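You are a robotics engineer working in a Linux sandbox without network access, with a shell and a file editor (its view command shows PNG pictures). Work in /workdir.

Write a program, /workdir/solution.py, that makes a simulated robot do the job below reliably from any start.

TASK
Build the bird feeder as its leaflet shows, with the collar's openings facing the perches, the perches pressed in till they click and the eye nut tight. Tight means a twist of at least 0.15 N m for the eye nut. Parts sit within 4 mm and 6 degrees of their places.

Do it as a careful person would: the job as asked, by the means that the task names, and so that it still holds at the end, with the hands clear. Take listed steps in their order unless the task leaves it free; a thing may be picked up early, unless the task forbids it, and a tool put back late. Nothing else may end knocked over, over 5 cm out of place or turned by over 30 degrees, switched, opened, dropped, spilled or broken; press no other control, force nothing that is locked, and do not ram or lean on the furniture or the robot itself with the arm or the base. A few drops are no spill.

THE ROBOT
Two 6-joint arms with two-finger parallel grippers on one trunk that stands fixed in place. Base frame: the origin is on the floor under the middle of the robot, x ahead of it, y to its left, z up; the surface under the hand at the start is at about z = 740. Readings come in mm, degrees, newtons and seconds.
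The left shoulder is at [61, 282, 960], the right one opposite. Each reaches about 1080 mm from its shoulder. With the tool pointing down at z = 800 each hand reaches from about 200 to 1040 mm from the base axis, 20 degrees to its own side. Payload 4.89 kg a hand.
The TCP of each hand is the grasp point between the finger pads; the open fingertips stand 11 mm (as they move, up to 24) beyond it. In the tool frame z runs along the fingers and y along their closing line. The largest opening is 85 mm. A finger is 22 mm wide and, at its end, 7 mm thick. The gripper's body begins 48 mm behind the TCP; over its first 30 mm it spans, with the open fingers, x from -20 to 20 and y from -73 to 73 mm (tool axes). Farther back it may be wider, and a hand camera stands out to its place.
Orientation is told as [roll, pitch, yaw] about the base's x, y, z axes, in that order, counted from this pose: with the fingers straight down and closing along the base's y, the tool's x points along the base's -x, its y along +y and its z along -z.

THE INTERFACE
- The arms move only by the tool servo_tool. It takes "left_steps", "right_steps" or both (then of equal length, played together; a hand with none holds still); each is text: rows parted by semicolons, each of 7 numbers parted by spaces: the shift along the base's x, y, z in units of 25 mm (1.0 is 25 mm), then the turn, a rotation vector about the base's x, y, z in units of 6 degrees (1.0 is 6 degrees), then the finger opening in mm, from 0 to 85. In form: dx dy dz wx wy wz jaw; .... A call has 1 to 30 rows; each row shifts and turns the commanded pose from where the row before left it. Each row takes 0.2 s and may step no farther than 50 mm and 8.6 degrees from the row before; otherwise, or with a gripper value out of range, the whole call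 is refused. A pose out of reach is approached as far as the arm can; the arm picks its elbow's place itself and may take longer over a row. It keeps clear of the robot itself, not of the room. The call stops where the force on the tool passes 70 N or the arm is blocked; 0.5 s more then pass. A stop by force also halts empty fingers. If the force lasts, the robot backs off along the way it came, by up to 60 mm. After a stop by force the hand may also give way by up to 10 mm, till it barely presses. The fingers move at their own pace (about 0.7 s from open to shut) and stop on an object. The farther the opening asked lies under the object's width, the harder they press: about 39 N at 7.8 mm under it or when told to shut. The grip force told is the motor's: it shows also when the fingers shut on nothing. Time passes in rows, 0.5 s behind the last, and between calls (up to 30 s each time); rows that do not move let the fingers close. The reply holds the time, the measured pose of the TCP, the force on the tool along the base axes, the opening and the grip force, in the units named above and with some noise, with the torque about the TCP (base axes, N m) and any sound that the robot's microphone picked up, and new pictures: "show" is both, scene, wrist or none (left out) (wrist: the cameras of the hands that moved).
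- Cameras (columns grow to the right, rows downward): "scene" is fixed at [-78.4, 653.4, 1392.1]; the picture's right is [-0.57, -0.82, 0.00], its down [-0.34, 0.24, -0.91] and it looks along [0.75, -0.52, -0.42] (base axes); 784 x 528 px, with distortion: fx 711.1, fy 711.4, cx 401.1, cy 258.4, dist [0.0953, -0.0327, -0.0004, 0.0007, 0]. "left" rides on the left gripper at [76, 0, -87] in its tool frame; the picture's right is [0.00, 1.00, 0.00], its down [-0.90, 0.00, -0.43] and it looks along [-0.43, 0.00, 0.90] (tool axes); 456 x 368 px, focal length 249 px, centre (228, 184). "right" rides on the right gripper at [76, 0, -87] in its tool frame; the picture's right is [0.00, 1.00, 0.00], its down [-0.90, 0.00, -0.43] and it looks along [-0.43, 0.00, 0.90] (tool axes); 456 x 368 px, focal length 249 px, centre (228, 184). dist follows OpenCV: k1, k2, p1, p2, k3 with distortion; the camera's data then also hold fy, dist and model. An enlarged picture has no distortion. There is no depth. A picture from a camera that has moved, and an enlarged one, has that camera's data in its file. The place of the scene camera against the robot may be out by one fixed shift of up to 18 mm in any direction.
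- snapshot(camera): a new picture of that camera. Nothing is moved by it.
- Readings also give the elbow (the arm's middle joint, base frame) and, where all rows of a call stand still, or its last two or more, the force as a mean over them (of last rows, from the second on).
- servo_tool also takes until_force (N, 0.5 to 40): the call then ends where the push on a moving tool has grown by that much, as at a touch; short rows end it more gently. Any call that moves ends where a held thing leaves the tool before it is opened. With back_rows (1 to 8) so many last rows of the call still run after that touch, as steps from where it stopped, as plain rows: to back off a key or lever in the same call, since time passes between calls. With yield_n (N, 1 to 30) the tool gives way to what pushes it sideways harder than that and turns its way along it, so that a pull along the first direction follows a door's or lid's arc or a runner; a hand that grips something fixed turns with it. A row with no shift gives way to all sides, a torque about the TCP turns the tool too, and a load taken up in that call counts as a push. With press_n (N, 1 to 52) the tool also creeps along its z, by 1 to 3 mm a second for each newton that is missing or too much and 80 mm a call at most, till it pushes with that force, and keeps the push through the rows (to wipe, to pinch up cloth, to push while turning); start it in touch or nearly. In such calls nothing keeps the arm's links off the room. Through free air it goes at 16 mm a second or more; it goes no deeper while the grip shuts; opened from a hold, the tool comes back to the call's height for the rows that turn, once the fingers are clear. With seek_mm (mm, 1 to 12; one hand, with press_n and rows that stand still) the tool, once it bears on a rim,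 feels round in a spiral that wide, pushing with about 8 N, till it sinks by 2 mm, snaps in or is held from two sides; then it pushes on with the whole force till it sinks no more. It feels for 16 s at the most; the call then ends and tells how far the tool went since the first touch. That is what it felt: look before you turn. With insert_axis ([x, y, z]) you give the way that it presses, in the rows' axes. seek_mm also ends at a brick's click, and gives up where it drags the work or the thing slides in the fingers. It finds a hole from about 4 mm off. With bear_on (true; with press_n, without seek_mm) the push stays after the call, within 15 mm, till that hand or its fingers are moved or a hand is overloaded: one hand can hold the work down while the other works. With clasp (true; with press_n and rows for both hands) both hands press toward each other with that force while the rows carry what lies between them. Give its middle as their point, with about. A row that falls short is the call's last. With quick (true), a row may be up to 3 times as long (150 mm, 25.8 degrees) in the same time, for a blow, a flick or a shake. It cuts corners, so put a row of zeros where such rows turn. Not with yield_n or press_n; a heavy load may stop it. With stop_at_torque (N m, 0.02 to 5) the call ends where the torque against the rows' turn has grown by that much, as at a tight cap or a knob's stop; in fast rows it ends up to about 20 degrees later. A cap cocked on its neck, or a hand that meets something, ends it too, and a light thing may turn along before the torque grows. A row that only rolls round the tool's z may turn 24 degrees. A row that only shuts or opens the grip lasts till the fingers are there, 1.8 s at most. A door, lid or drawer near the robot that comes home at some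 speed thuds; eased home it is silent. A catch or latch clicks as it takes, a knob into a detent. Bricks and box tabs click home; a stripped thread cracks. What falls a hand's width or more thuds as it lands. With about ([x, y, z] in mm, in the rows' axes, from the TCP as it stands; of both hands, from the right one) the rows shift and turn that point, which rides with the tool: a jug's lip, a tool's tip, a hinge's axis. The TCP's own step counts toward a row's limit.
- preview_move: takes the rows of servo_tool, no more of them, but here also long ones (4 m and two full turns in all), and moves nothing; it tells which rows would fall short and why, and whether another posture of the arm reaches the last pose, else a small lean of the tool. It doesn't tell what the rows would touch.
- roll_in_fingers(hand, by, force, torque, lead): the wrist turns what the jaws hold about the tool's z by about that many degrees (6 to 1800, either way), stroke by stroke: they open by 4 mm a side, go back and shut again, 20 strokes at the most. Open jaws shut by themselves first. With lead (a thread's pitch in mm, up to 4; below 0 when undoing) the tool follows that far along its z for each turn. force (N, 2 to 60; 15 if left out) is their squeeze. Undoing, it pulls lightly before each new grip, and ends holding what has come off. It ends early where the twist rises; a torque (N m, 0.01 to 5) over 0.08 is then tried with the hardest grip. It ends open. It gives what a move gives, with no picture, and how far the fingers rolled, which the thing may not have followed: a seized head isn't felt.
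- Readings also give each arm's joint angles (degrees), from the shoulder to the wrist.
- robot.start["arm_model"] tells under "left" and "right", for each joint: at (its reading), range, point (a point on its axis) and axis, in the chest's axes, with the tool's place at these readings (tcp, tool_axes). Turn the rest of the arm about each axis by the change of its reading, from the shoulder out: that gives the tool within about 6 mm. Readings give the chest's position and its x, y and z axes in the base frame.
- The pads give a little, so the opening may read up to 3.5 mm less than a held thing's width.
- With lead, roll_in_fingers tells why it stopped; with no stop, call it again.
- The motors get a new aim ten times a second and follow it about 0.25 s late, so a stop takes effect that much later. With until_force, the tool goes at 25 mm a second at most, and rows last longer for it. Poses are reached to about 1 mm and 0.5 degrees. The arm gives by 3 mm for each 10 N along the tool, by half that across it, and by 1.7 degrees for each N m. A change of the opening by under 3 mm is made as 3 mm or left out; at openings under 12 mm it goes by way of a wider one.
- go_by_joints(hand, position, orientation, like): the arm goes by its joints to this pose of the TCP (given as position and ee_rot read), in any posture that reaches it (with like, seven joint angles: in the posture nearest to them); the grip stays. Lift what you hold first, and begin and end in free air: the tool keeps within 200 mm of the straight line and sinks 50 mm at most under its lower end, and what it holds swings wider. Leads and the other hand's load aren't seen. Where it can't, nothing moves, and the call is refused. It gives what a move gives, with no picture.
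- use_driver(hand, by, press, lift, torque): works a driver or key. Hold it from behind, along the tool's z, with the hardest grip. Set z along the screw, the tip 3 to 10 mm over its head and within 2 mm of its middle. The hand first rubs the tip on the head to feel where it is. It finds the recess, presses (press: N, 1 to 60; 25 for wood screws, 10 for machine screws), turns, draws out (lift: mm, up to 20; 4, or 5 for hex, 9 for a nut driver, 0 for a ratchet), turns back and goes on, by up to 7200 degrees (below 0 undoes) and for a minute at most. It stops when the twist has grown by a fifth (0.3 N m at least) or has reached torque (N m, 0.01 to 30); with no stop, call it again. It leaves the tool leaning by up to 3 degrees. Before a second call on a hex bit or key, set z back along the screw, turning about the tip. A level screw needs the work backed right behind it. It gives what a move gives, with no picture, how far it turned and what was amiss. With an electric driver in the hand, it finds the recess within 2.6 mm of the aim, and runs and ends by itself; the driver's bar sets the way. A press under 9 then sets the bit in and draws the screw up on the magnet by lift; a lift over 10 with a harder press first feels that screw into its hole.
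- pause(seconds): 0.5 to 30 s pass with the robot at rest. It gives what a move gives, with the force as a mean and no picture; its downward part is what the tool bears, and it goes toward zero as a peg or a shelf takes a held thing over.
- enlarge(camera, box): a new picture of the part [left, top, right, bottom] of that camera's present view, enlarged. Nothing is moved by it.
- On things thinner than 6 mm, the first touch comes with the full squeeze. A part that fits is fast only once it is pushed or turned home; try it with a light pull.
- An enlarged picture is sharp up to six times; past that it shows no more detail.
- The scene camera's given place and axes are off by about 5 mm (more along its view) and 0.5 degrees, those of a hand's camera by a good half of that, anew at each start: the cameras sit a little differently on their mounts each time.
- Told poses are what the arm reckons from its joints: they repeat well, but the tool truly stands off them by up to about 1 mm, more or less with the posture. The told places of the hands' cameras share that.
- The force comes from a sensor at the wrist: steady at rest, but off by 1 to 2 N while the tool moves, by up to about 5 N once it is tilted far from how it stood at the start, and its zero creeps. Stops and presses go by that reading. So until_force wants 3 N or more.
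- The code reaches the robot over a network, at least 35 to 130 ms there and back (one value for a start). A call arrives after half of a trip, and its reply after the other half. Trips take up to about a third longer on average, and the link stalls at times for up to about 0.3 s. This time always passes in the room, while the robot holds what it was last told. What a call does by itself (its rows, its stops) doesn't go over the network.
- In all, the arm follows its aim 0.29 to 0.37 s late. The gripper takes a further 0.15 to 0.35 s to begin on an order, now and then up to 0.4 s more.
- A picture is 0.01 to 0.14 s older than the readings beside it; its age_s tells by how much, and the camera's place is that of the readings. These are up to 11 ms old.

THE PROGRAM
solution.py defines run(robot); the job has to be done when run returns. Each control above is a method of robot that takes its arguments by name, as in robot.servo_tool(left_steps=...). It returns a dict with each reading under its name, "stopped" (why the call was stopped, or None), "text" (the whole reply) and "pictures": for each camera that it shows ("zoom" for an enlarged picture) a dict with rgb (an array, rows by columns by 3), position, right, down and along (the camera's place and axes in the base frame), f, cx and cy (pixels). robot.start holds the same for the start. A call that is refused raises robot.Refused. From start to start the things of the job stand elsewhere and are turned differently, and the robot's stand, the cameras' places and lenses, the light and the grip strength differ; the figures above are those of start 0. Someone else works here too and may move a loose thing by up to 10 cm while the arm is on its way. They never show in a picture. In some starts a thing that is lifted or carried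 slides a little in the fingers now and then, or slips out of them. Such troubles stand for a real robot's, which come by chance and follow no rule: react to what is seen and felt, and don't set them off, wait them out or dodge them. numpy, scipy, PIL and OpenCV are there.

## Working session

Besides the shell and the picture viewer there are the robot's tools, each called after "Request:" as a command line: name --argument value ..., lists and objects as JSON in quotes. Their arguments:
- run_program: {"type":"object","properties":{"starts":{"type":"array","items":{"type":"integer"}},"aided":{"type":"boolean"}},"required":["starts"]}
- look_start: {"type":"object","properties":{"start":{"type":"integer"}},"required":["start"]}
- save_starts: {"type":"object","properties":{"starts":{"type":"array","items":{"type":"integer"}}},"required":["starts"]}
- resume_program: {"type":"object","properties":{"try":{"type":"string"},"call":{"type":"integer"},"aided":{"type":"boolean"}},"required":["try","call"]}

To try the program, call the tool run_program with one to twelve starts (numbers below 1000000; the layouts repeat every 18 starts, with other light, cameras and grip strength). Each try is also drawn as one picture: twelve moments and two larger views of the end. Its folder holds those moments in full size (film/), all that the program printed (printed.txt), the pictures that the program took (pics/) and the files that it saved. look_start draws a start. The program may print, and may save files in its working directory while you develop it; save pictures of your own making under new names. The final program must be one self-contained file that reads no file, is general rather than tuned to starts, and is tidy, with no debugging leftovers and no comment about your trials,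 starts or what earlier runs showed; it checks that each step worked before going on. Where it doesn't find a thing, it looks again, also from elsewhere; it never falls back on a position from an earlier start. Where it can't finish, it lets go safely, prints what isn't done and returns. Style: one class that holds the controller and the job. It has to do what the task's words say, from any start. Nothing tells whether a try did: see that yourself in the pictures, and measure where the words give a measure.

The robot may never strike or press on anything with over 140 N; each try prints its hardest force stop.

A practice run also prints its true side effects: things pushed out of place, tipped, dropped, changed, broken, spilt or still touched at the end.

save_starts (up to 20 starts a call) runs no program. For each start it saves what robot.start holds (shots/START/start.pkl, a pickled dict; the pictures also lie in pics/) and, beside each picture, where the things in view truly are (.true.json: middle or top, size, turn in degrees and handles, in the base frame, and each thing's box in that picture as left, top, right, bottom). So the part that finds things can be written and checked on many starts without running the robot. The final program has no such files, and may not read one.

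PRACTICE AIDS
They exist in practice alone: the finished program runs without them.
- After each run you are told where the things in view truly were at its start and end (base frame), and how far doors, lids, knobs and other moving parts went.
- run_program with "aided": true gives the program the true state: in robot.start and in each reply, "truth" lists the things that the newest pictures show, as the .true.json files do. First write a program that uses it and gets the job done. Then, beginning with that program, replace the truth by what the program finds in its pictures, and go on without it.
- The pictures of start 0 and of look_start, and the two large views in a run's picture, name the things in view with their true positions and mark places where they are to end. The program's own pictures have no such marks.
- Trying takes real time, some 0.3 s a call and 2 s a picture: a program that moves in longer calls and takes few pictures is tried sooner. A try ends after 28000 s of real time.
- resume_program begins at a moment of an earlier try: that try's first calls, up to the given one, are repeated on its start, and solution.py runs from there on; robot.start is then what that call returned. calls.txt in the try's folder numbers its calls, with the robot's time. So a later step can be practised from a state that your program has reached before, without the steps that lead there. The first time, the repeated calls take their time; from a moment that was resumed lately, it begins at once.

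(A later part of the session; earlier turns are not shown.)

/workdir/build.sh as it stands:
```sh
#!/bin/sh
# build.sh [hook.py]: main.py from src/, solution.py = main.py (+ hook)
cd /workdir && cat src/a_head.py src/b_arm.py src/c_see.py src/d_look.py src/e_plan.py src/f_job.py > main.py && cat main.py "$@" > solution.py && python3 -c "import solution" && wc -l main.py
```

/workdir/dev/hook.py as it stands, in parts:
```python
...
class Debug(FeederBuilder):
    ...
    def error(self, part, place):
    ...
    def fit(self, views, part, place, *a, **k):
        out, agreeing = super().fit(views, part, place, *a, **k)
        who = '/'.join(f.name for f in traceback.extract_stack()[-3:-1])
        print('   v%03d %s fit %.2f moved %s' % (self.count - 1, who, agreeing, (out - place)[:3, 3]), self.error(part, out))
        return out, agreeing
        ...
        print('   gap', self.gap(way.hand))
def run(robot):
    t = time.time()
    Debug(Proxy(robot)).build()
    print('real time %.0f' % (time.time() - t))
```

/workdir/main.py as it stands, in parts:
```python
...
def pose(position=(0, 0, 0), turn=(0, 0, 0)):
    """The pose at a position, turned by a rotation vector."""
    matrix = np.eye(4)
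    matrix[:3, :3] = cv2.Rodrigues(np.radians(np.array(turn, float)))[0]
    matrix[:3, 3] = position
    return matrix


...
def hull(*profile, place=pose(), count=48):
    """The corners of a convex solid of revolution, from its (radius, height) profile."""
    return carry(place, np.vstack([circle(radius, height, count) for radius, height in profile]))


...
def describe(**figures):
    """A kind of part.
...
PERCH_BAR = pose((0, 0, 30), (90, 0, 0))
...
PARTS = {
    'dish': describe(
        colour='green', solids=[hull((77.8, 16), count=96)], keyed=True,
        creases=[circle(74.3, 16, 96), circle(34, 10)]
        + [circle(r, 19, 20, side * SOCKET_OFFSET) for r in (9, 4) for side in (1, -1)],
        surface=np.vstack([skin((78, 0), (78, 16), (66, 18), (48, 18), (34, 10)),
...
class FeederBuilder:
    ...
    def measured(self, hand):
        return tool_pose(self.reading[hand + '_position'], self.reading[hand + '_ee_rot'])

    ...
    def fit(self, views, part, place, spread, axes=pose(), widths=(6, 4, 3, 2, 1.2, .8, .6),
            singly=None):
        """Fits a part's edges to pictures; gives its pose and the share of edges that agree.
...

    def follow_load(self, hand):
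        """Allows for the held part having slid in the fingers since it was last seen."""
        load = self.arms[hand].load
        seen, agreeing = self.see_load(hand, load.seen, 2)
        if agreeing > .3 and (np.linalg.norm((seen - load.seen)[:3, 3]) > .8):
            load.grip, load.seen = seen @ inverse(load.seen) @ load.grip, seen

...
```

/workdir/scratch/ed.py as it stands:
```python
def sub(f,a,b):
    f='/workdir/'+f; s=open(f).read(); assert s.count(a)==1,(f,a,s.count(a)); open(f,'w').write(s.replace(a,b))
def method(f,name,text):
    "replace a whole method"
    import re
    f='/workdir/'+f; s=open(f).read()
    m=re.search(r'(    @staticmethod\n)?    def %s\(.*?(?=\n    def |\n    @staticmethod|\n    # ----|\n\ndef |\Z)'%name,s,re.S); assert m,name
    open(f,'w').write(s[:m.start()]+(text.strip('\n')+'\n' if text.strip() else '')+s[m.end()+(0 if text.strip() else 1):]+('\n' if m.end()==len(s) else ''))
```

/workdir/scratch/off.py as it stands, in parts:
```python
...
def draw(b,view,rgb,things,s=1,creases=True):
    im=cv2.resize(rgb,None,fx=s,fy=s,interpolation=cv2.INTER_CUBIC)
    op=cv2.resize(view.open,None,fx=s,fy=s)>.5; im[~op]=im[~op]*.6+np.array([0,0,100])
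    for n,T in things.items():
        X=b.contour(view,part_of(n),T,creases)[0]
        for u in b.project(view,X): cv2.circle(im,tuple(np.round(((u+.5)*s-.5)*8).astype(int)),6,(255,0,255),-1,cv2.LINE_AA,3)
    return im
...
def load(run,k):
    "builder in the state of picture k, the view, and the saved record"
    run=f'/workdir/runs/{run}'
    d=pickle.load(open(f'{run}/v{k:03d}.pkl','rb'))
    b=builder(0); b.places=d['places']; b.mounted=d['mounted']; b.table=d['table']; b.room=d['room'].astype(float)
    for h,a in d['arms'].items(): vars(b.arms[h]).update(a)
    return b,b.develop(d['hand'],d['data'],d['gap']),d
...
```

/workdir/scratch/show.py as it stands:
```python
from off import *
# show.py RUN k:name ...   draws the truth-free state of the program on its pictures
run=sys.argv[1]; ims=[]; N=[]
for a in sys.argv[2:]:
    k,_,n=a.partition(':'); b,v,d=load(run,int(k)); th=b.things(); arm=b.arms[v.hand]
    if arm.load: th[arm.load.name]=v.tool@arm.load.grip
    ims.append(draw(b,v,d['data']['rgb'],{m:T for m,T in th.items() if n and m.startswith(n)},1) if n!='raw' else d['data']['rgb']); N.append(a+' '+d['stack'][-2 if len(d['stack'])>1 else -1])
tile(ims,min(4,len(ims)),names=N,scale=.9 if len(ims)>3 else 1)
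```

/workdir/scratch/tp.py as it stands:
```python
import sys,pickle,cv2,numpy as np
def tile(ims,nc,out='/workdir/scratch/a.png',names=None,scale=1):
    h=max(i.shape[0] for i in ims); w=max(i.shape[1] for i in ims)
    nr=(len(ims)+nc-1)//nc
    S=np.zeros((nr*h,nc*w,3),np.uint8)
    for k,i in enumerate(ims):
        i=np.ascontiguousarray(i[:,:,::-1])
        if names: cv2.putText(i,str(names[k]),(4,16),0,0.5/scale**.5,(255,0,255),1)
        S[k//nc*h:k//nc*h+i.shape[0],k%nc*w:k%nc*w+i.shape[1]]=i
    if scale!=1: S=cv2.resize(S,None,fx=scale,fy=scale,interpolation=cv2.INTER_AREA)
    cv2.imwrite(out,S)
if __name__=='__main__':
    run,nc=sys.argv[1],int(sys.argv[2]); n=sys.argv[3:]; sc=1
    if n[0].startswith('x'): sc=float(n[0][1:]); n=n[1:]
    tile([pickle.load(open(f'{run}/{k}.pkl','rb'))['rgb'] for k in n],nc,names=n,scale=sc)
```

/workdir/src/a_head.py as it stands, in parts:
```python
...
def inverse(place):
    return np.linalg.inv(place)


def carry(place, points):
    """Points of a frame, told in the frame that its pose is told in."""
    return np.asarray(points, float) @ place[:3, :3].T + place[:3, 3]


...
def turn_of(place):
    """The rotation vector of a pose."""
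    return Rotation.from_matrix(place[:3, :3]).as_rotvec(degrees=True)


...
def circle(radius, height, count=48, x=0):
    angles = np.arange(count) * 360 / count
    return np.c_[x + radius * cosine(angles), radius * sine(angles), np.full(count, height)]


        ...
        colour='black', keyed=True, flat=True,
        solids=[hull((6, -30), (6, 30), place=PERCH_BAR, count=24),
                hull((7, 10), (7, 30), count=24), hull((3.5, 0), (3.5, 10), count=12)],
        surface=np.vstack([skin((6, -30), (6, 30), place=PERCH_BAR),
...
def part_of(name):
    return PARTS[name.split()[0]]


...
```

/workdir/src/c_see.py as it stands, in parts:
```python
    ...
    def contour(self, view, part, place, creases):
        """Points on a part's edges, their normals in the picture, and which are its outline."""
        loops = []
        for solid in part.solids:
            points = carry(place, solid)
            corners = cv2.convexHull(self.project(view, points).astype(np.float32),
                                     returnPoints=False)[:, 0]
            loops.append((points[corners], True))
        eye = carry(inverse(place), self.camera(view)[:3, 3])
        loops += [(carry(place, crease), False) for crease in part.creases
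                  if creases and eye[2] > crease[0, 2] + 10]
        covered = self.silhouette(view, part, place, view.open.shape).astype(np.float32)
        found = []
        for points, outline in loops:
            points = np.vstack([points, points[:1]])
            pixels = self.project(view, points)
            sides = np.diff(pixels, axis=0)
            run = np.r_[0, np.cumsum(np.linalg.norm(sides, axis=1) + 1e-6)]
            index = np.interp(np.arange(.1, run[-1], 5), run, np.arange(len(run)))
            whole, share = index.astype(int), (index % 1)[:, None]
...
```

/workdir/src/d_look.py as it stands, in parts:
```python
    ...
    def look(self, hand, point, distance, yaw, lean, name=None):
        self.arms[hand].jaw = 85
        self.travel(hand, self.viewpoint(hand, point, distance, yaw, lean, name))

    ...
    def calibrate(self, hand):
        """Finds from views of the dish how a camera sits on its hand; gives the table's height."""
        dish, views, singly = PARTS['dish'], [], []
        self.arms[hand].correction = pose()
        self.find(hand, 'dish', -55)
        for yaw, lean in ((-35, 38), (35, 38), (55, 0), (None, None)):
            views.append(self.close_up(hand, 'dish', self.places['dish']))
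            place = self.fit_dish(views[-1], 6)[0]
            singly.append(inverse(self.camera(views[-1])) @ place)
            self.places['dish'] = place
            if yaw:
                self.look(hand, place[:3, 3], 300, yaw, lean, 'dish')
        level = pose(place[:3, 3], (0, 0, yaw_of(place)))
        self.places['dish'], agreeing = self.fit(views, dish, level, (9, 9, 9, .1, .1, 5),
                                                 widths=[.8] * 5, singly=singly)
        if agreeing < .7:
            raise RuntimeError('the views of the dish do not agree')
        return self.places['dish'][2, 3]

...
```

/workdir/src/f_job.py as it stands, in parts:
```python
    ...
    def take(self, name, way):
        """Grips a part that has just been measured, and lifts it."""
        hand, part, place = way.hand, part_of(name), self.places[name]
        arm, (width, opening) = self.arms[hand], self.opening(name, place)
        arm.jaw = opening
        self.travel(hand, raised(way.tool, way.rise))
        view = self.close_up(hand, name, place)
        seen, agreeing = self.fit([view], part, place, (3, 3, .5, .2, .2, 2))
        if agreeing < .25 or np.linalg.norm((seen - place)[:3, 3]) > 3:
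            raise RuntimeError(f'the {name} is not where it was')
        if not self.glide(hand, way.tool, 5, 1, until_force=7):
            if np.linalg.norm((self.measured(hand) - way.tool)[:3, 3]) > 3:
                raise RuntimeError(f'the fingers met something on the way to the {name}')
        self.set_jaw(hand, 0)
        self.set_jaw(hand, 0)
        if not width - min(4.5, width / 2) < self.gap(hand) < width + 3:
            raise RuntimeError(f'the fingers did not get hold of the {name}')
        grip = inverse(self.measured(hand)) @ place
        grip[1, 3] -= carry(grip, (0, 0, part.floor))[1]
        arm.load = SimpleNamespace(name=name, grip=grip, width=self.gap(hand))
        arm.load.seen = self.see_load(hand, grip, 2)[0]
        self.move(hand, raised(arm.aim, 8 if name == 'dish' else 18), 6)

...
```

Request:
run_program --starts '[10]' --aided true

```text
start 10: the program ran to its end; ended at 264 s after 157 calls; force stops 0; side effects: none; picture: runs/016_start10/film.png
truly, at the start (base frame, mm): feeder dish middle [825.0, -85.0, 829.0], turned 2.0 degrees; seed cone middle [818.0, 37.0, 754.0], turned 92.0 degrees; port collar middle [730.0, -223.0, 760.0], turned -97.0 degrees; seed tube middle [968.0, -251.0, 790.0], turned -159.0 degrees; tube top middle [942.0, 56.0, 747.0], turned -176.0 degrees; rain roof middle [780.0, -372.0, 758.0], turned 90.0 degrees; perch middle [745.0, 172.0, 764.0], turned 15.0 degrees; perch middle [813.0, 190.0, 764.0], turned 15.0 degrees; eye nut middle [659.0, 0.0, 749.0], turned -36.0 degrees; perch block middle [779.0, 181.0, 748.0], turned -75.0 degrees; fountain top middle [775.0, -635.0, 750.0], turned 0.0 degrees
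truly, at the end (base frame, mm): feeder dish middle [825.0, -85.0, 829.0], turned 2.0 degrees; seed cone middle [826.0, -85.0, 760.0], turned 95.0 degrees; port collar middle [825.0, -85.0, 766.0], turned -178.0 degrees; seed tube middle [968.0, -251.0, 790.0], turned -159.0 degrees; tube top middle [942.0, 56.0, 747.0], turned -176.0 degrees; rain roof middle [780.0, -372.0, 758.0], turned 90.0 degrees; perch middle [745.0, 172.0, 764.0], turned 15.0 degrees; perch middle [813.0, 190.0, 764.0], turned 15.0 degrees; eye nut middle [659.0, 0.0, 749.0], turned -36.0 degrees
v036 take/take fit 0.91 moved [ 0.6 -2.6 -1.6] perch at [745.9 168.7 761.5] yaw 15.3 tilt 0.1 ERR [ 0.9 -3.3 -2.5] dyaw 0.3 truetilt 0
Trouble: the perch 1 is not where it was.
   v038 measure/fit_resting fit 0.96 moved [ 0.1 -0.9 -3.4] perch at [745.7 171.4 761.2] yaw 15.4 tilt 0.0 ERR [ 0.7 -0.6 -2.8] dyaw 0.4 truetilt 0
   v039 measure/fit_resting fit 0.87 moved [-0.3  0.  -1.4] perch at [745.3 171.4 763.3] yaw 15.4 tilt 0.0 ERR [ 0.3 -0.6 -0.7] dyaw 0.4 truetilt 0
TAKE perch 1 left cost 3.3 [  0.  -30.  -74.6] goal [768.  -87.5 751.8] call 119 t 203.3
   v040 take/take fit 0.93 moved [ 0.7 -2.7 -1.8] perch at [746.  168.7 761.4] yaw 15.3 tilt 0.2 ERR [ 1.  -3.3 -2.6] dyaw 0.3 truetilt 0
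Trouble: the perch 1 is not where it was.
   v042 measure/fit_resting fit 0.95 moved [ 0.1 -1.  -3.6] perch at [745.7 171.3 761. ] yaw 15.4 tilt 0.0 ERR [ 0.7 -0.7 -3. ] dyaw 0.4 truetilt 0
   v043 measure/fit_resting fit 0.84 moved [-0.4 -0.  -1.1] perch at [745.3 171.3 763.5] yaw 15.4 tilt 0.0 ERR [ 0.3 -0.7 -0.5] dyaw 0.4 truetilt 0
TAKE perch 1 left cost 3.3 [  0.  -30.  -74.6] goal [768.  -87.5 751.8] call 130 t 220.0
   v044 take/take fit 0.94 moved [ 0.6 -2.5 -1.9] perch at [745.9 168.8 761.6] yaw 15.3 tilt 0.2 ERR [ 0.9 -3.2 -2.4] dyaw 0.3 truetilt 0
Trouble: the perch 1 is not where it was.
   v046 measure/fit_resting fit 0.96 moved [ 0.4  1.  -3.5] perch at [745.5 171.4 761.1] yaw 15.3 tilt 0.0 ERR [ 0.5 -0.6 -2.9] dyaw 0.3 truetilt 0
   v047 measure/fit_resting fit 0.85 moved [-0.4  0.  -1.1] perch at [745.1 171.4 763.5] yaw 15.4 tilt 0.0 ERR [ 0.1 -0.6 -0.5] dyaw 0.4 truetilt 0
TAKE perch 1 left cost 3.3 [  0.  -30.  -74.6] goal [768.  -87.5 751.8] call 140 t 235.1
   v048 take/take fit 0.91 moved [ 0.8 -2.5 -2. ] perch at [745.9 168.9 761.4] yaw 15.3 tilt 0.2 ERR [ 0.9 -3.1 -2.6] dyaw 0.3 truetilt 0
Trouble: the perch 1 is not where it was.
   v050 measure/fit_resting fit 0.95 moved [ 0.   0.9 -3.4] perch at [745.7 171.2 761.3] yaw 15.4 tilt 0.0 ERR [ 0.7 -0.8 -2.7] dyaw 0.4 truetilt 0
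   v051 measure/fit_resting fit 0.86 moved [-0.3  0.  -1.2] perch at [745.4 171.2 763.4] yaw 15.4 tilt 0.0 ERR [ 0.4 -0.8 -0.6] dyaw 0.4 truetilt 0
TAKE perch 1 left cost 3.3 [  0.  -30.  -74.6] goal [768.  -87.5 751.8] call 150 t 250.4
   v052 take/take fit 0.93 moved [ 0.6 -2.8 -1.8] perch at [746.  168.4 761.7] yaw 15.3 tilt 0.1 ERR [ 1.  -3.6 -2.3] dyaw 0.3 truetilt 0
Trouble: the perch 1 is not where it was.
Not done: perch 1, perch 2, tube, top, roof, nut
real time 232
```

```bash
cd /workdir; head -45 runs/016_start10/printed.txt | cut -c1-190; cd scratch; python3 show.py 016_start10 30:perch 31:perch 32:perch 32:raw; cat plan.txt
```

```text
survey {'dish': (826, -83, 'U'), 'cone': (819, 38, 'U'), 'collar': (733, -222, 'U'), 'perch 1': (743, 177, 'U'), 'perch 2': (818, 190, 'U'), 'tube': (971, -253, 'U'), 'top': (946, 55, 'U'), 
   v007 fit_dish/fit_resting fit 0.97 moved [-0.8  0.9  4.2] dish at [826.3 -81.8 833.2] yaw 2.1 tilt 0.1 ERR [1.3 3.2 4.2] dyaw 0.1 truetilt 0
   v007 fit_dish/fit_resting fit 0.97 moved [ 0.  -0.   4.2] dish at [826.3 -81.8 833.2] yaw 2.4 tilt 0.1 ERR [1.3 3.2 4.2] dyaw 0.4 truetilt 0
   v008 fit_dish/fit_resting fit 0.94 moved [ 2.2 -2.   2.7] dish at [823.7 -80.6 831.7] yaw 2.2 tilt 0.2 ERR [-1.3  4.4  2.7] dyaw 0.2 truetilt 0
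   v008 fit_dish/fit_resting fit 0.94 moved [-0.  -0.1  2.7] dish at [823.7 -80.6 831.7] yaw 2.2 tilt 0.2 ERR [-1.3  4.4  2.7] dyaw 0.2 truetilt 0
   v009 fit_dish/fit_resting fit 0.94 moved [2.2 0.9 2.3] dish at [820.9 -83.7 831.3] yaw 2.3 tilt 0.2 ERR [-4.1  1.3  2.3] dyaw 0.3 truetilt 0
   v009 fit_dish/fit_resting fit 0.94 moved [ 0.  -0.1  2.3] dish at [820.9 -83.7 831.3] yaw 2.3 tilt 0.2 ERR [-4.1  1.3  2.3] dyaw 0.3 truetilt 0
   v010 fit_dish/fit_resting fit 0.97 moved [-0.4 -0.5  4. ] dish at [822.1 -84.8 833. ] yaw 2.4 tilt 0.1 ERR [-2.9  0.2  4. ] dyaw 0.4 truetilt 0
   v010 fit_dish/fit_resting fit 0.97 moved [-0. -0.  4.] dish at [822.1 -84.8 833. ] yaw 2.4 tilt 0.1 ERR [-2.9  0.2  4. ] dyaw 0.4 truetilt 0
   v010 calibrate/calibrate fit 0.96 moved [ 3.1 -0.3 -3.7] dish at [825.1 -84.9 829.3] yaw 2.1 tilt 0.1 ERR [0.1 0.1 0.3] dyaw 0.1 truetilt 0
calib left [-1.3 -0.3  4.6] [-0.01, -0.17, 0.16] table 740.3
   v012 fit_dish/fit_resting fit 0.98 moved [ 0.3 -0.3 -0.9] dish at [825.4 -87.  828.1] yaw 1.8 tilt 0.1 ERR [ 0.4 -2.  -0.9] dyaw -0.2 truetilt 0
   v012 fit_dish/fit_resting fit 0.98 moved [-0.  -0.  -0.9] dish at [825.4 -87.  828.1] yaw 1.8 tilt 0.1 ERR [ 0.4 -2.  -0.9] dyaw -0.2 truetilt 0
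   v013 fit_dish/fit_resting fit 0.93 moved [-2.   1.1  0.7] dish at [826.6 -87.7 829.7] yaw 1.9 tilt 0.2 ERR [ 1.6 -2.7  0.7] dyaw -0.1 truetilt 0
   v013 fit_dish/fit_resting fit 0.93 moved [0.  0.  0.7] dish at [826.6 -87.7 829.7] yaw 2.1 tilt 0.2 ERR [ 1.6 -2.7  0.7] dyaw 0.1 truetilt 0
   v014 fit_dish/fit_resting fit 0.94 moved [1.  2.  0.3] dish at [828.4 -84.  829.3] yaw 2.0 tilt 0.2 ERR [3.4 1.  0.3] dyaw 0.0 truetilt 0
   v014 fit_dish/fit_resting fit 0.94 moved [-0.1  0.   0.3] dish at [828.4 -84.  829.3] yaw 1.9 tilt 0.2 ERR [3.4 1.  0.3] dyaw -0.1 truetilt 0
   v015 fit_dish/fit_resting fit 0.97 moved [-0.1  0.3 -1.3] dish at [827.5 -83.9 827.7] yaw 1.8 tilt 0.1 ERR [ 2.5  1.1 -1.3] dyaw -0.2 truetilt 0
   v015 fit_dish/fit_resting fit 0.96 moved [-0.   0.  -1.2] dish at [827.5 -83.9 827.8] yaw 1.8 tilt 0.1 ERR [ 2.5  1.1 -1.2] dyaw -0.2 truetilt 0
   v015 calibrate/calibrate fit 0.96 moved [-2.2 -1.1  2.2] dish at [825.1 -84.8 830. ] yaw 2.1 tilt 0.0 ERR [0.1 0.2 1. ] dyaw 0.1 truetilt 0
calib right [ 1.7 -1.1 -2.7] [-0.05, 0.01, -0.22] table 741.0
   v017 measure/fit_resting fit 0.98 moved [ 1.  -0.4 -1.7] cone at [818.3  36.7 753. ] yaw -0.0 tilt 0.0 ERR [ 0.3 -0.3 -1. ] dyaw -2.0 truetilt 0
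TAKE cone left cost 3.2 [  0. -43. -30.] goal [825.1 -84.8 747. ] call 43 t 73.5
   v018 take/take fit 0.96 moved [ 0.4 -0.1  0.3] cone at [818.7  36.6 753.3] yaw -0.3 tilt 0.1 ERR [ 0.7 -0.4 -0.7] dyaw -2.3 truetilt 0
   v019 take/see_load fit 0.81 moved [ 1.8 -0.9  0.7] cone at [820.2  36.2 752.7] yaw 0.0 tilt 2.9 ERR [ 1.2 -0.8 -1.3] dyaw -5.0 truetilt 0
   gap 17.7
   v020 follow_load/see_load fit 0.81 moved [ 0.1 -0.1  0.1] cone at [827.  -85.8 957.9] yaw 0.1 tilt 2.9 ERR [ 1.  -0.8 -1.1] dyaw -4.9 truetilt 0
   v021 follow_dish/fit_resting fit 0.93 moved [-0.5 -0.5  0. ] dish at [824.6 -85.3 829.6] yaw 2.2 tilt 0.0 ERR [-0.4 -0.3  0.6] dyaw 0.2 truetilt 0
   cone: offset [0 0 0] short -1.8 [ 1.9 -0.9  3.4]
Fitted the cone.
   v023 measure/fit_resting fit 0.92 moved [-0.6  0.3 -0.6] collar at [ 730.7 -222.9  760.1] yaw -0.4 tilt 0.2 ERR [0.7 0.1 0.1] dyaw 6.6 truetilt 0
   v024 measure/fit_resting fit 0.86 moved [-0.3  0.1 -0.4] collar at [ 730.4 -222.7  760.2] yaw -2.6 tilt 0.1 ERR [0.4 0.3 0.2] dyaw 4.4 truetilt 0
   arch 1.40 collar at [ 730.4 -222.7  760.2] yaw 83.9 tilt 0.1 ERR [0.4 0.3 0.2] dyaw 0.9 truetilt 0
TAKE collar right cost 3.0 [  0. -43.  60.] goal [824.6 -85.3 746.6] call 69 t 120.8
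   v025 take/take fit 0.90 moved [ 0.4  1.1 -0.6] collar at [ 730.8 -221.7  759.5] yaw 84.4 tilt 0.4 ERR [ 0.8  1.3 -0.5] dyaw 1.4 truetilt 0
   v026 take/see_load fit 0.82 moved [ 0.6  1.3 -0.9] collar at [ 730.9 -221.1  759.6] yaw 84.0 tilt 0.0 ERR [ 0.9  0.9 -0.4] dyaw 1.0 truetilt 0
   gap 57.5
   v027 follow_load/see_load fit 0.84 moved [ 0.3 -0.3 -0.2] collar at [825.9 -86.  962.9] yaw 2.4 tilt 0.0 ERR [ 1.9 -1.  -0.1] dyaw 1.4 truetilt 0
   v028 follow_dish/fit_resting fit 0.92 moved [ 1.3 -0.3  0.2] dish at [825.9 -85.6 829.8] yaw 1.9 tilt 0.0 ERR [ 0.9 -0.6  0.8] dyaw -0.1 truetilt 0
   collar: offset [0 0 0] short -0.4 [0.  1.8 0.5]
Fitted the collar.
   v030 measure/fit_resting fit 0.96 moved [ 1.2 -0.6 -3.3] perch at [745.8 171.3 761.3] yaw 15.3 tilt 0.0 ERR [ 0.8 -0.7 -2.7] dyaw 0.3 truetilt 0
   v031 measure/fit_resting fit 0.88 moved [-0.3  0.  -1.5] perch at [745.5 171.3 763.1] yaw 15.4 tilt 0.0 ERR [ 0.5 -0.7 -0.9] dyaw 0.4 truetilt 0
TAKE perch 1 left cost 3.2 [  0.  -30.  -74.6] goal [768.  -87.5 751.8] call 97 t 170.6
   v032 take/take fit 0.93 moved [ 0.3 -2.7 -1.6] perch at [745.8 168.6 761.5] yaw 15.3 tilt 0.1 ERR [ 0.8 -3.4 -2.5] dyaw 0.3 truetilt 0
0 16s DISH d24 t0 ok1 nut:Sl[4.5 p(-29,0)]d25>Sl[4.2 p(29,36)]d20>l[1.5 p(-29,0)]
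1 3s perch 2:l[5.4 p(-75,37)] nut:Sr[4.1 p(72,36)]d12>r[1.1 p(29,0)]
2 4s DISH d13 t0 ok1 nut:Sr[4.8 p(-81,-44)]d8>r[1.9 p(59,0)]
3 6s DISH d58 t0 ok1 nut:Sr[4.1 p(3,36)]d4>r[1.8 p(59,0)]
4 5s DISH d23 t0 ok1 nut:Sr[4.9 p(53,36)]d16>r[1.6 p(29,0)]
5 3s nut:Sr[4.9 p(-74,-43)]d16>r[2.1 p(59,0)]
6 5s DISH d31 t0 ok1 nut:Sl[6.7 p(18,-44)]d63>r[1.9 p(59,0)]
7 5s DISH d37 t0 ok1 collar:l[5.6 p(-75,43)] perch 2:l[5.4 p(-57,38)] nut:Sr[5.3 p(-104,-43)]d123>r[2.1 p(59,0)]
8 15s DISH d38 t0 ok1 nut:Sr[4.5 p(22,35)]d343>r[1.7 p(59,0)]
9 5s DISH d64 t0 ok1 nut:Sr[4.7 p(75,36)]d152>r[1.6 p(29,0)]
10 3s nut:Sr[4.2 p(53,35)]d4>r[1.2 p(29,0)]
11 7s DISH d23 t25 ok1 nut:Sl[4.7 p(-3,36)]d58>r[1.9 p(-29,0)]
12 3s nut:Sl[4.4 p(9,36)]d22>r[1.4 p(-29,0)]
13 7s DISH d34 t-25 ok1 nut:Sl[4.6 p(21,35)]d28>r[1.9 p(-29,0)]
14 4s DISH d65 t0 ok1 nut:Sr[4.3 p(-1,36)]d198>l[2.5 p(59,0)]
15 3s nut:Sl[4.9 p(-72,36)]d104>r[1.3 p(-29,0)]
16 6s DISH d15 t25 ok1 perch 2:l[5.5 p(-108,38)] nut:Sl[5.4 p(-83,36)]d196>r[1.6 p(0,0)]
17 2s nut:Sl[4.5 p(12,-44)]d23>r[1.3 p(59,0)]
```

View /workdir/scratch/a.png

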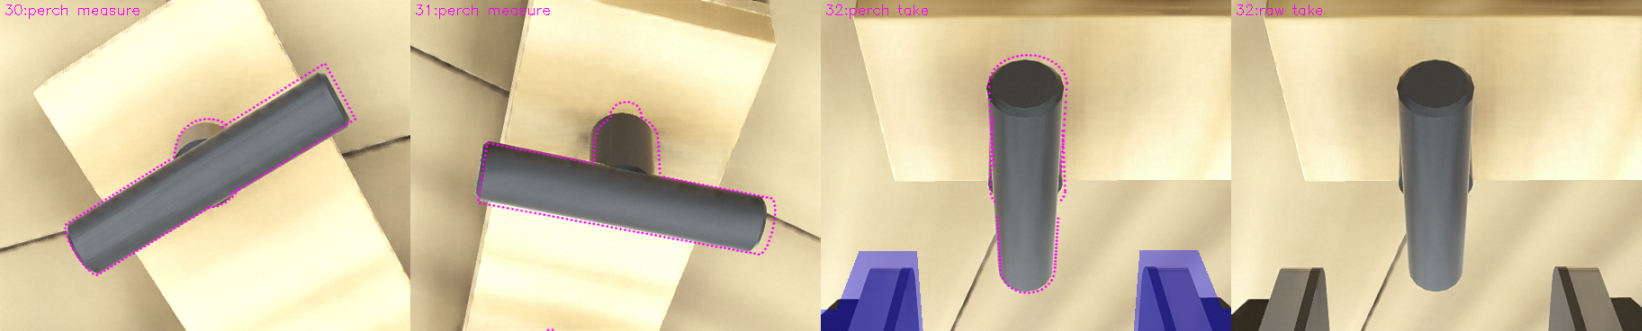

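```bash
cd /workdir/scratch; cat > t_perch.py <<'E'
from off import *
import main
def mk(L,c,r,rs,zs):
    return describe(colour='black', keyed=True, flat=True,
        solids=[hull((r-c,-L),(r,-L+c),(r,L-c),(r-c,L), place=PERCH_BAR, count=24), hull((rs, 10), (rs, zs), count=24)],
        surface=PARTS['perch'].surface,rests=[(0,180,6)])
V=[load('016_start10',k) for k in (30,31,32)]
b=V[2][0]; b.arms['left'].correction=pose((-2.5,-.3,4.5),(0,.1,0))
for corr in (pose((-1.3,-.3,4.6),(0,-.17,.16)),pose((-3.83,-.25,4.3),(-.03,.37,-.1))):
  b.arms['left'].correction=corr
  for a in ((30,.01,6,7,30),(30,1,6,7,30),(30,1,5.9,7,24),(30,1,5.9,6.9,27),(30,1,5.9,6.9,24)):
    part=mk(*a); T=pose((745,172,746),(0,0,15)); o=[]
    for vs in ([V[0][1]],[V[1][1]],[V[2][1]],[v[1] for v in V]):
        P,ag=b.fit(vs,part,T,(3,3,3,.1,.1,3)); o.append('%s %.2f'%((P-T)[:3,3],ag))
    print(a,*o)
PARTS['perch']=part
tile([draw(b,v,d['data']['rgb'],{'perch 1':P},2) for _,v,d in V],3,scale=.7)
E
python3 t_perch.py
```

```text
(30, 0.01, 6, 7, 30) [ 0.97 -0.68 -3.95] 0.96 [ 2.33  0.22 -3.51] 0.98 [ 0.94 -3.95 -2.93] 0.91 [ 0.26 -0.79 -0.54] 0.83
(30, 1, 6, 7, 30) [ 0.69 -0.78 -2.39] 0.98 [ 1.73 -0.03 -2.65] 0.99 [ 0.41 -2.06 -1.83] 0.93 [ 0.28 -0.75 -0.67] 0.94
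(30, 1, 5.9, 7, 24) [ 0.55 -0.76 -1.56] 0.98 [ 1.35 -0.22 -2.08] 0.99 [ 0.13 -1.06 -0.98] 0.94 [ 0.28 -0.76 -0.57] 0.97
(30, 1, 5.9, 6.9, 27) [ 0.5  -0.74 -1.48] 0.98 [ 1.24 -0.3  -1.93] 0.99 [ 0.1  -0.9  -0.84] 0.94 [ 0.26 -0.78 -0.58] 0.98
(30, 1, 5.9, 6.9, 24) [ 0.5  -0.74 -1.49] 0.98 [ 1.25 -0.29 -1.94] 0.99 [ 0.12 -1.02 -0.95] 0.94 [ 0.26 -0.78 -0.59] 0.98
(30, 0.01, 6, 7, 30) [ 0.88 -1.36 -3.86] 0.96 [ 2.51 -0.42 -3.16] 0.99 [-0.26 -4.04 -2.62] 0.91 [-0.11 -1.52  0.44] 0.63
(30, 1, 6, 7, 30) [ 0.61 -1.43 -2.33] 0.99 [ 1.92 -0.67 -2.33] 0.99 [-0.8  -2.15 -1.54] 0.92 [-0.03 -1.51  0.31] 0.71
(30, 1, 5.9, 7, 24) [ 0.45 -1.43 -1.44] 0.99 [ 1.55 -0.87 -1.75] 0.99 [-1.09 -1.16 -0.68] 0.94 [-0.01 -1.54  0.44] 0.70
(30, 1, 5.9, 6.9, 27) [ 0.4  -1.42 -1.34] 0.99 [ 1.43 -0.96 -1.6 ] 0.99 [-1.13 -1.03 -0.55] 0.94 [-0.04 -1.55  0.45] 0.72
(30, 1, 5.9, 6.9, 24) [ 0.4  -1.42 -1.34] 0.99 [ 1.44 -0.95 -1.61] 0.99 [-1.11 -1.12 -0.65] 0.95 [-0.06 -1.56  0.48] 0.71
```

View /workdir/scratch/a.png

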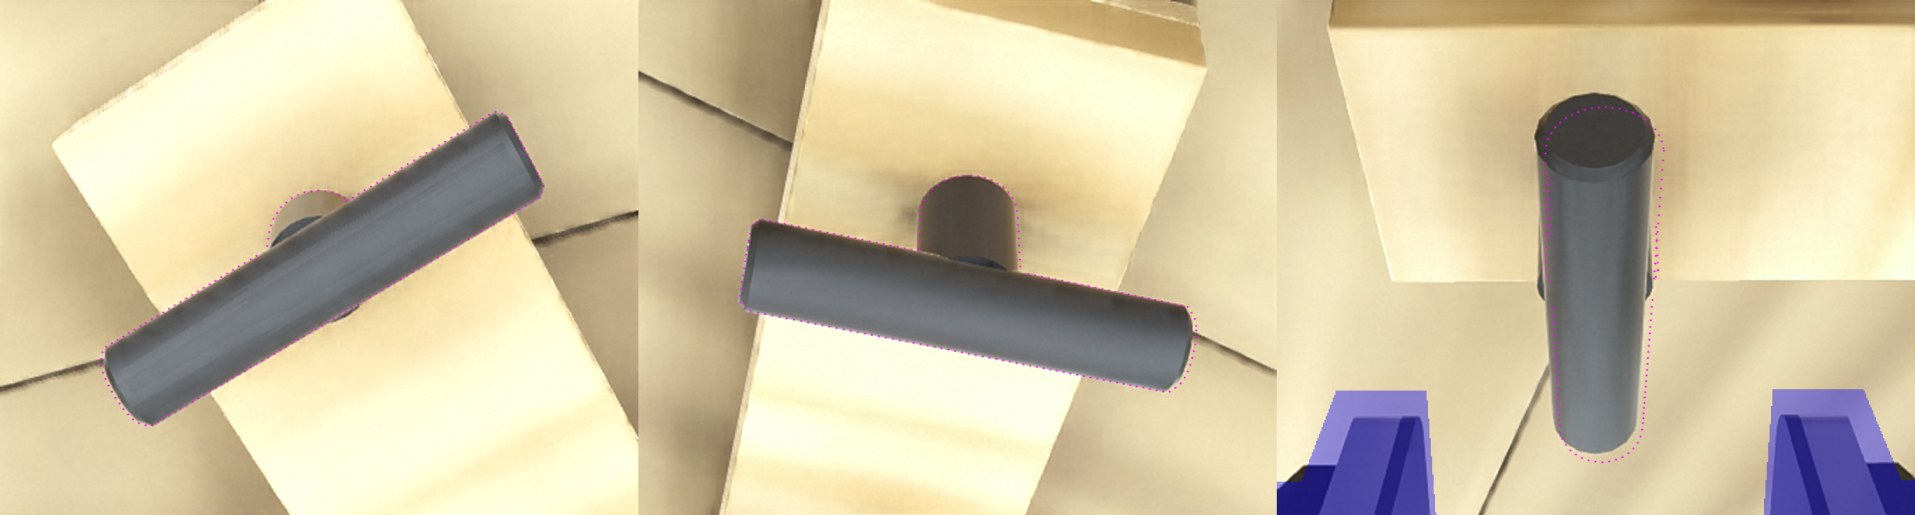

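```bash
cd /workdir/scratch; python3 - <<'E'
from ed import *
sub('src/a_head.py',"""solids=[hull((6, -30), (6, 30), place=PERCH_BAR, count=24),
                hull((7, 10), (7, 30), count=24), hull((3.5, 0), (3.5, 10), count=12)],""","""solids=[hull((4.8, -30), (5.9, -29), (5.9, 29), (4.8, 30), place=PERCH_BAR, count=24),
                hull((6.9, 10), (6.9, 30), count=24), hull((3.5, 0), (3.5, 10), count=12)],""")
sub('src/d_look.py',"for yaw, lean in ((-35, 38), (35, 38), (55, 0), (None, None)):","for distance, yaw, lean in ((205, -35, 38), (205, 35, 38), (400, 55, 0), (0, 0, 0)):")
sub('src/d_look.py',"""            if yaw:
                self.look(hand, place[:3, 3], 300, yaw, lean, 'dish')""","""            if distance:
                self.look(hand, place[:3, 3], distance, yaw, lean, 'dish')""")
sub('src/f_job.py',"np.linalg.norm((seen - place)[:3, 3]) > 3:","np.linalg.norm((seen - place)[:3, 3]) > 4:")
sub('dev/hook.py',"        print('   v%03d %s fit","        if 'fit_dish' not in who: print('   v%03d %s fit")
E
cd ..; ./build.sh dev/hook.py
```

```text
1370 main.py
```

Request:
run_program --starts '[10]' --aided true

```text
start 10: the program ran to its end; ended at 317 s after 196 calls; force stops 0; side effects: sf perch1 is still touched; picture: runs/017_start10/film.png
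truly, at the start (base frame, mm): feeder dish middle [825.0, -85.0, 829.0], turned 2.0 degrees; seed cone middle [818.0, 37.0, 754.0], turned 92.0 degrees; port collar middle [730.0, -223.0, 760.0], turned -97.0 degrees; seed tube middle [968.0, -251.0, 790.0], turned -159.0 degrees; tube top middle [942.0, 56.0, 747.0], turned -176.0 degrees; rain roof middle [780.0, -372.0, 758.0], turned 90.0 degrees; perch middle [745.0, 172.0, 764.0], turned 15.0 degrees; perch middle [813.0, 190.0, 764.0], turned 15.0 degrees; eye nut middle [659.0, 0.0, 749.0], turned -36.0 degrees; perch block middle [779.0, 181.0, 748.0], turned -75.0 degrees; fountain top middle [775.0, -635.0, 750.0], turned 0.0 degrees
truly, at the end (base frame, mm): feeder dish middle [825.0, -86.0, 829.0], turned 2.0 degrees; seed cone middle [825.0, -86.0, 760.0], turned 95.0 degrees; port collar middle [824.0, -86.0, 766.0], turned -178.0 degrees; seed tube middle [968.0, -251.0, 790.0], turned -159.0 degrees; tube top middle [942.0, 56.0, 747.0], turned -176.0 degrees; rain roof middle [780.0, -372.0, 758.0], turned 90.0 degrees; perch middle [767.0, -87.0, 768.0], turned 3.0 degrees; perch middle [423.0, 461.0, 1045.0], turned 90.0 degrees; eye nut middle [659.0, 0.0, 749.0], turned -36.0 degrees
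-0.6] dish at [824.5 -85.  829.4] yaw 2.3 tilt 0.0 ERR [-0.5 -0.   0.4] dyaw 0.3 truetilt 0
   perch 1: offset [0 0 0] short -2.0 [ 2.2 -1.   1.7]
   press -0.1 [ 2.2 -1.1  3.4] 
   press -0.2 [ 2.  -1.2  5.3] 
   press -0.3 [ 1.7 -1.2  7.1] 
   press -0.5 [ 0.9 -1.  10.4] 
   press -0.5 [ 0.4 -0.8 12.2] 
   HEARD snap call 121
   press -1.3 [-1.2 -0.5 13.2] snap
Fitted the perch 1.
   v037 measure/fit_resting fit 0.98 moved [-0.  -0.1 -1.9] perch at [813.4 189.7 763.1] yaw 15.6 tilt 0.0 ERR [ 0.4 -0.3 -0.9] dyaw 0.6 truetilt 0
   v038 measure/fit_resting fit 0.94 moved [-0.1  0.2 -1.5] perch at [813.3 189.8 763.5] yaw 15.6 tilt 0.0 ERR [ 0.3 -0.2 -0.5] dyaw 0.6 truetilt 0
TAKE perch 2 left cost 3.7 [  0.  -38.  -74.4] goal [882.5 -82.7 751.4] call 131 t 224.5
   v039 take/take fit 0.83 moved [-0.4 -0.3  0.1] perch at [812.9 189.6 763.6] yaw 15.5 tilt 0.1 ERR [-0.1 -0.4 -0.4] dyaw 0.5 truetilt 0
   v040 take/see_load fit 0.48 moved [-0.8  1.2 -0.3] perch at [814.3 187.6 761.7] yaw 15.7 tilt 16.6 ERR [ 0.3 -3.4 -2.3] dyaw 0.7 truetilt 2
   gap 14.0
   v041 follow_load/see_load fit 0.88 moved [-0.1 -2.7  1.9] perch at [883.3 -82.7 814.2] yaw 2.4 tilt 2.3 ERR [-0.7  0.3  0.2] dyaw 0.4 truetilt 1
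   v042 follow_dish/fit_resting fit 0.79 moved [ 0.2 -0.3 -0.1] dish at [824.7 -85.4 829.9] yaw 3.4 tilt 0.0 ERR [-0.3 -0.4  0.9] dyaw 1.4 truetilt 0
   perch 2: offset [0 0 0] short 8.9 [ 1.4 -0.5  0.6]
   perch 2: offset [1.4 0.  0. ] short 8.8 [ 1.5 -0.5  0.6]
   perch 2: offset [0.7 1.2 0. ] short 9.0 [ 1.9 -0.5  1.7]
   perch 2: offset [-0.7  1.2  0. ] short 9.0 [ 1.6 -0.5  1.1]
   perch 2: offset [-1.4  0.   0. ] short 9.1 [ 1.8 -0.7  1.2]
   perch 2: offset [-0.7 -1.2  0. ] short 8.3 [ 2.7 -0.8  0.9]
   perch 2: offset [ 0.7 -1.2  0. ] short 7.7 [ 1.8 -0.8  1. ]
   perch 2: offset [2.8 0.  0. ] short 9.7 [ 1.5 -0.9  1.6]
   perch 2: offset [2.3 1.6 0. ] short 9.4 [ 1.6 -0.6  1.1]
   perch 2: offset [0.9 2.7 0. ] short 9.5 [ 2.2 -0.4  0.6]
   perch 2: offset [-0.9  2.7  0. ] short 9.4 [ 1.8 -0.6  1.4]
   perch 2: offset [-2.3  1.6  0. ] short 9.5 [ 1.5 -0.4  1.4]
   perch 2: offset [-2.8  0.   0. ] short 9.2 [ 1.1 -0.1  1.1]
   perch 2: offset [-2.3 -1.6  0. ] short 8.9 [ 2.2 -0.1  1.5]
   perch 2: offset [-0.9 -2.7  0. ] short 7.4 [ 2.1 -0.4  0.9]
   perch 2: offset [ 0.9 -2.7  0. ] short 6.7 [ 2.  -1.2  0.9]
   perch 2: offset [ 2.3 -1.6  0. ] short 9.4 [ 1.7 -0.8  1.4]
Trouble: the perch 2 does not go in.
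Not done: perch 2, tube, top, roof, nut
real time 335
```

```bash
cd /workdir; head -32 runs/017_start10/printed.txt | cut -c1-190; cd scratch; python3 show.py 017_start10 34:perch 35:perch 39:perch 40:perch 41:perch 42:dish 36:dish 40:raw
```

```text
survey {'dish': (826, -83, 'U'), 'cone': (818, 39, 'U'), 'collar': (732, -222, 'U'), 'perch 1': (746, 175, 'U'), 'perch 2': (818, 189, 'U'), 'tube': (971, -253, 'U'), 'top': (942, 59, 'U'), 
   v010 calibrate/calibrate fit 0.94 moved [ 3.3 -1.  -3.5] dish at [825.  -84.8 829.5] yaw 2.3 tilt 0.2 ERR [-0.   0.2  0.5] dyaw 0.3 truetilt 0
calib left [-1.7 -0.1  4.3] [-0.05, -0.02, 0.01] table 740.5
   v015 calibrate/calibrate fit 0.94 moved [-1.9 -0.9  2.6] dish at [825.1 -84.8 830.5] yaw 2.0 tilt 0.1 ERR [0.1 0.2 1.5] dyaw -0.0 truetilt 0
calib right [ 1.6 -0.3 -3.2] [0.01, 0.01, -0.22] table 741.5
   v017 measure/fit_resting fit 0.98 moved [ 0.3 -0.2 -1.7] cone at [818.5  36.5 753.3] yaw -0.0 tilt 0.1 ERR [ 0.5 -0.5 -0.7] dyaw -2.0 truetilt 0
TAKE cone left cost 3.2 [  0. -43. -30.] goal [825.1 -84.9 747.5] call 44 t 78.2
   v018 take/take fit 0.96 moved [-0.  -0.2  0.2] cone at [818.6  36.3 753.5] yaw 0.3 tilt 0.2 ERR [ 0.6 -0.7 -0.5] dyaw -1.7 truetilt 0
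   v019 take/see_load fit 0.80 moved [ 1.5 -0.9  0.5] cone at [819.6  35.1 753. ] yaw 0.0 tilt 2.8 ERR [ 0.6 -0.9 -1. ] dyaw -5.0 truetilt 0
   gap 17.7
   v020 follow_load/see_load fit 0.81 moved [ 0.4  0.  -0.2] cone at [826.2 -85.9 957.5] yaw 0.0 tilt 2.5 ERR [ 1.2 -0.9 -1.5] dyaw -5.0 truetilt 1
   v021 follow_dish/fit_resting fit 0.94 moved [-0.7 -0.9 -0.1] dish at [824.4 -85.8 829.9] yaw 2.3 tilt 0.0 ERR [-0.6 -0.8  0.9] dyaw 0.3 truetilt 0
   cone: offset [0 0 0] short -1.3 [1.2 0.3 4.8]
Fitted the cone.
   v023 measure/fit_resting fit 0.93 moved [ 0.1  0.5 -0.3] collar at [ 730.5 -222.9  760.7] yaw -1.0 tilt 0.2 ERR [0.5 0.1 0.7] dyaw 6.0 truetilt 0
   v024 measure/fit_resting fit 0.90 moved [-0.1  0.1 -0.2] collar at [ 730.3 -222.8  760.8] yaw -0.8 tilt 0.2 ERR [0.3 0.2 0.8] dyaw 6.2 truetilt 0
   arch 1.40 collar at [ 730.3 -222.8  760.8] yaw 83.7 tilt 0.2 ERR [0.3 0.2 0.8] dyaw 0.7 truetilt 0
TAKE collar right cost 3.0 [  0. -43.  60.] goal [824.4 -85.8 746.9] call 71 t 126.7
   v025 take/take fit 0.91 moved [ 0.4  1.  -0.2] collar at [ 730.6 -221.9  760.6] yaw 83.3 tilt 0.4 ERR [0.6 1.1 0.6] dyaw 0.3 truetilt 0
   v026 take/see_load fit 0.82 moved [ 0.5  1.  -0.5] collar at [ 730.8 -221.3  760.6] yaw 83.9 tilt 0.0 ERR [0.8 0.7 0.6] dyaw 0.9 truetilt 0
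   gap 57.5
   v027 follow_load/see_load fit 0.86 moved [-0.3  0.   0. ] collar at [824.5 -86.3 964.4] yaw 2.8 tilt 0.7 ERR [ 0.5 -0.3  0.4] dyaw 0.8 truetilt 0
   v028 follow_dish/fit_resting fit 0.94 moved [0.6 0.2 0.2] dish at [825.  -85.6 830.3] yaw 1.9 tilt 0.0 ERR [ 0.  -0.6  1.3] dyaw -0.1 truetilt 0
   collar: offset [0 0 0] short -0.5 [0.3 2.1 1.2]
Fitted the collar.
   v030 measure/fit_resting fit 0.98 moved [ 0.2  0.5 -1.9] perch at [745.7 171.4 763.2] yaw 15.5 tilt 0.0 ERR [ 0.7 -0.6 -0.8] dyaw 0.5 truetilt 0
   v031 measure/fit_resting fit 0.96 moved [-0.   0.1 -1.9] perch at [745.7 171.5 763.1] yaw 15.6 tilt 0.0 ERR [ 0.7 -0.5 -0.9] dyaw 0.6 truetilt 0
TAKE perch 1 left cost 3.2 [ -0.  -30.  -74.4] goal [767.1 -87.6 752.3] call 99 t 176.8
   v032 take/take fit 0.93 moved [-0.3 -0.7  0.2] perch at [745.4 170.8 763.3] yaw 15.5 tilt 0.2 ERR [ 0.4 -1.2 -0.7] dyaw 0.5 truetilt 0
   v033 take/see_load fit 0.40 moved [ 0.2 -3.8  0.5] perch at [746.2 169.7 763. ] yaw 14.8 tilt 2.3 ERR [ 0.2 -2.3 -1. ] dyaw -0.2 truetilt 4
   gap 14.5
   v034 follow_load/see_load fit 0.70 moved [-0.2 -0.7 -0.6] perch at [765.8 -90.4 811.5] yaw 0.3 tilt 2.5 ERR [-1.2 -3.4 -2.5] dyaw -1.7 truetilt 3
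```

View /workdir/scratch/a.png

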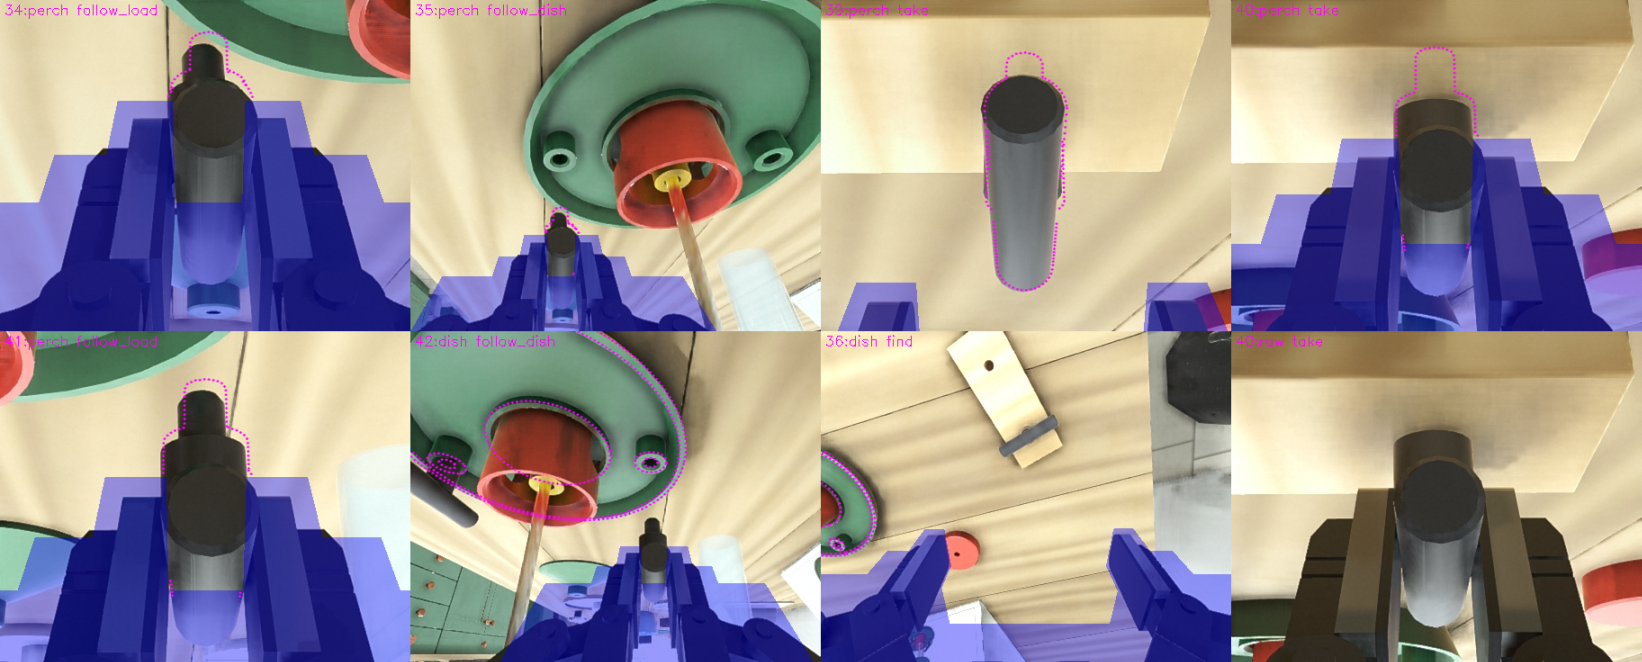

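```bash
cd /workdir/scratch; python3 - <<'E'
from ed import *
sub('src/a_head.py',"""                hull((6.9, 10), (6.9, 30), count=24), hull((3.5, 0), (3.5, 10), count=12)],""","""                hull((6.9, 10), (6.9, 30), count=24)],
        creases=[carry(pose((0, 0, 30), (tilt, 0, 0)), circle(4.8, 30, 24)) for tilt in (90, -90)],""")
sub('src/c_see.py',"""        loops += [(carry(place, crease), False) for crease in part.creases
                  if creases and eye[2] > crease[0, 2] + 10]
""","""        for crease in part.creases if creases else ():
            facing = np.cross(crease[1] - crease[0], crease[2] - crease[1])
            if (eye - crease[0]) @ facing > 10 * np.linalg.norm(facing):
                loops.append((carry(place, crease), False))
""")
sub('dev/hook.py',"def run(robot):","""    def follow_load(self, hand):
        load = self.arms[hand].load; g = load.grip
        super().follow_load(hand)
        print('   GRIP before', self.error(part_of(load.name), self.measured(hand) @ g))
        if load.grip is not g: print('   GRIP after ', self.error(part_of(load.name), self.measured(hand) @ load.grip))
def run(robot):""")
E
cd ..; ./build.sh dev/hook.py; cd scratch; cat > t_hand.py <<'E'
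from off import *
def inhand(run,ks,name):
    ims=[]
    for k in ks:
        b,v,d=load(run,k); ld=b.arms[v.hand].load; part=part_of(ld.name)
        P0=v.tool@ld.grip
        P,ag=b.fit([v],part,P0,(2,.3,2,.5,4,.5),v.tool)
        print(k,(P-P0)[:3,3],turn_of(P@inverse(P0)),'%.2f'%ag)
        ims.append(draw(b,v,d['data']['rgb'],{ld.name:P},1))
    tile(ims,4,scale=.9)
if __name__=='__main__': inhand('017_start10',[33,34,40,41],'perch')
E
python3 t_hand.py
```

```text
1373 main.py
33 [-1.63  4.23  5.12] [-1.01  0.05 -0.21] 0.79
34 [-0.63 -4.11 -4.22] [ 0.92  0.14 -0.31] 0.25
40 [ 0.38 -2.51 -0.07] [3.   0.62 0.27] 0.64
41 [-0.11 -4.61  0.99] [-8.36 -0.46  0.46] 0.52
```

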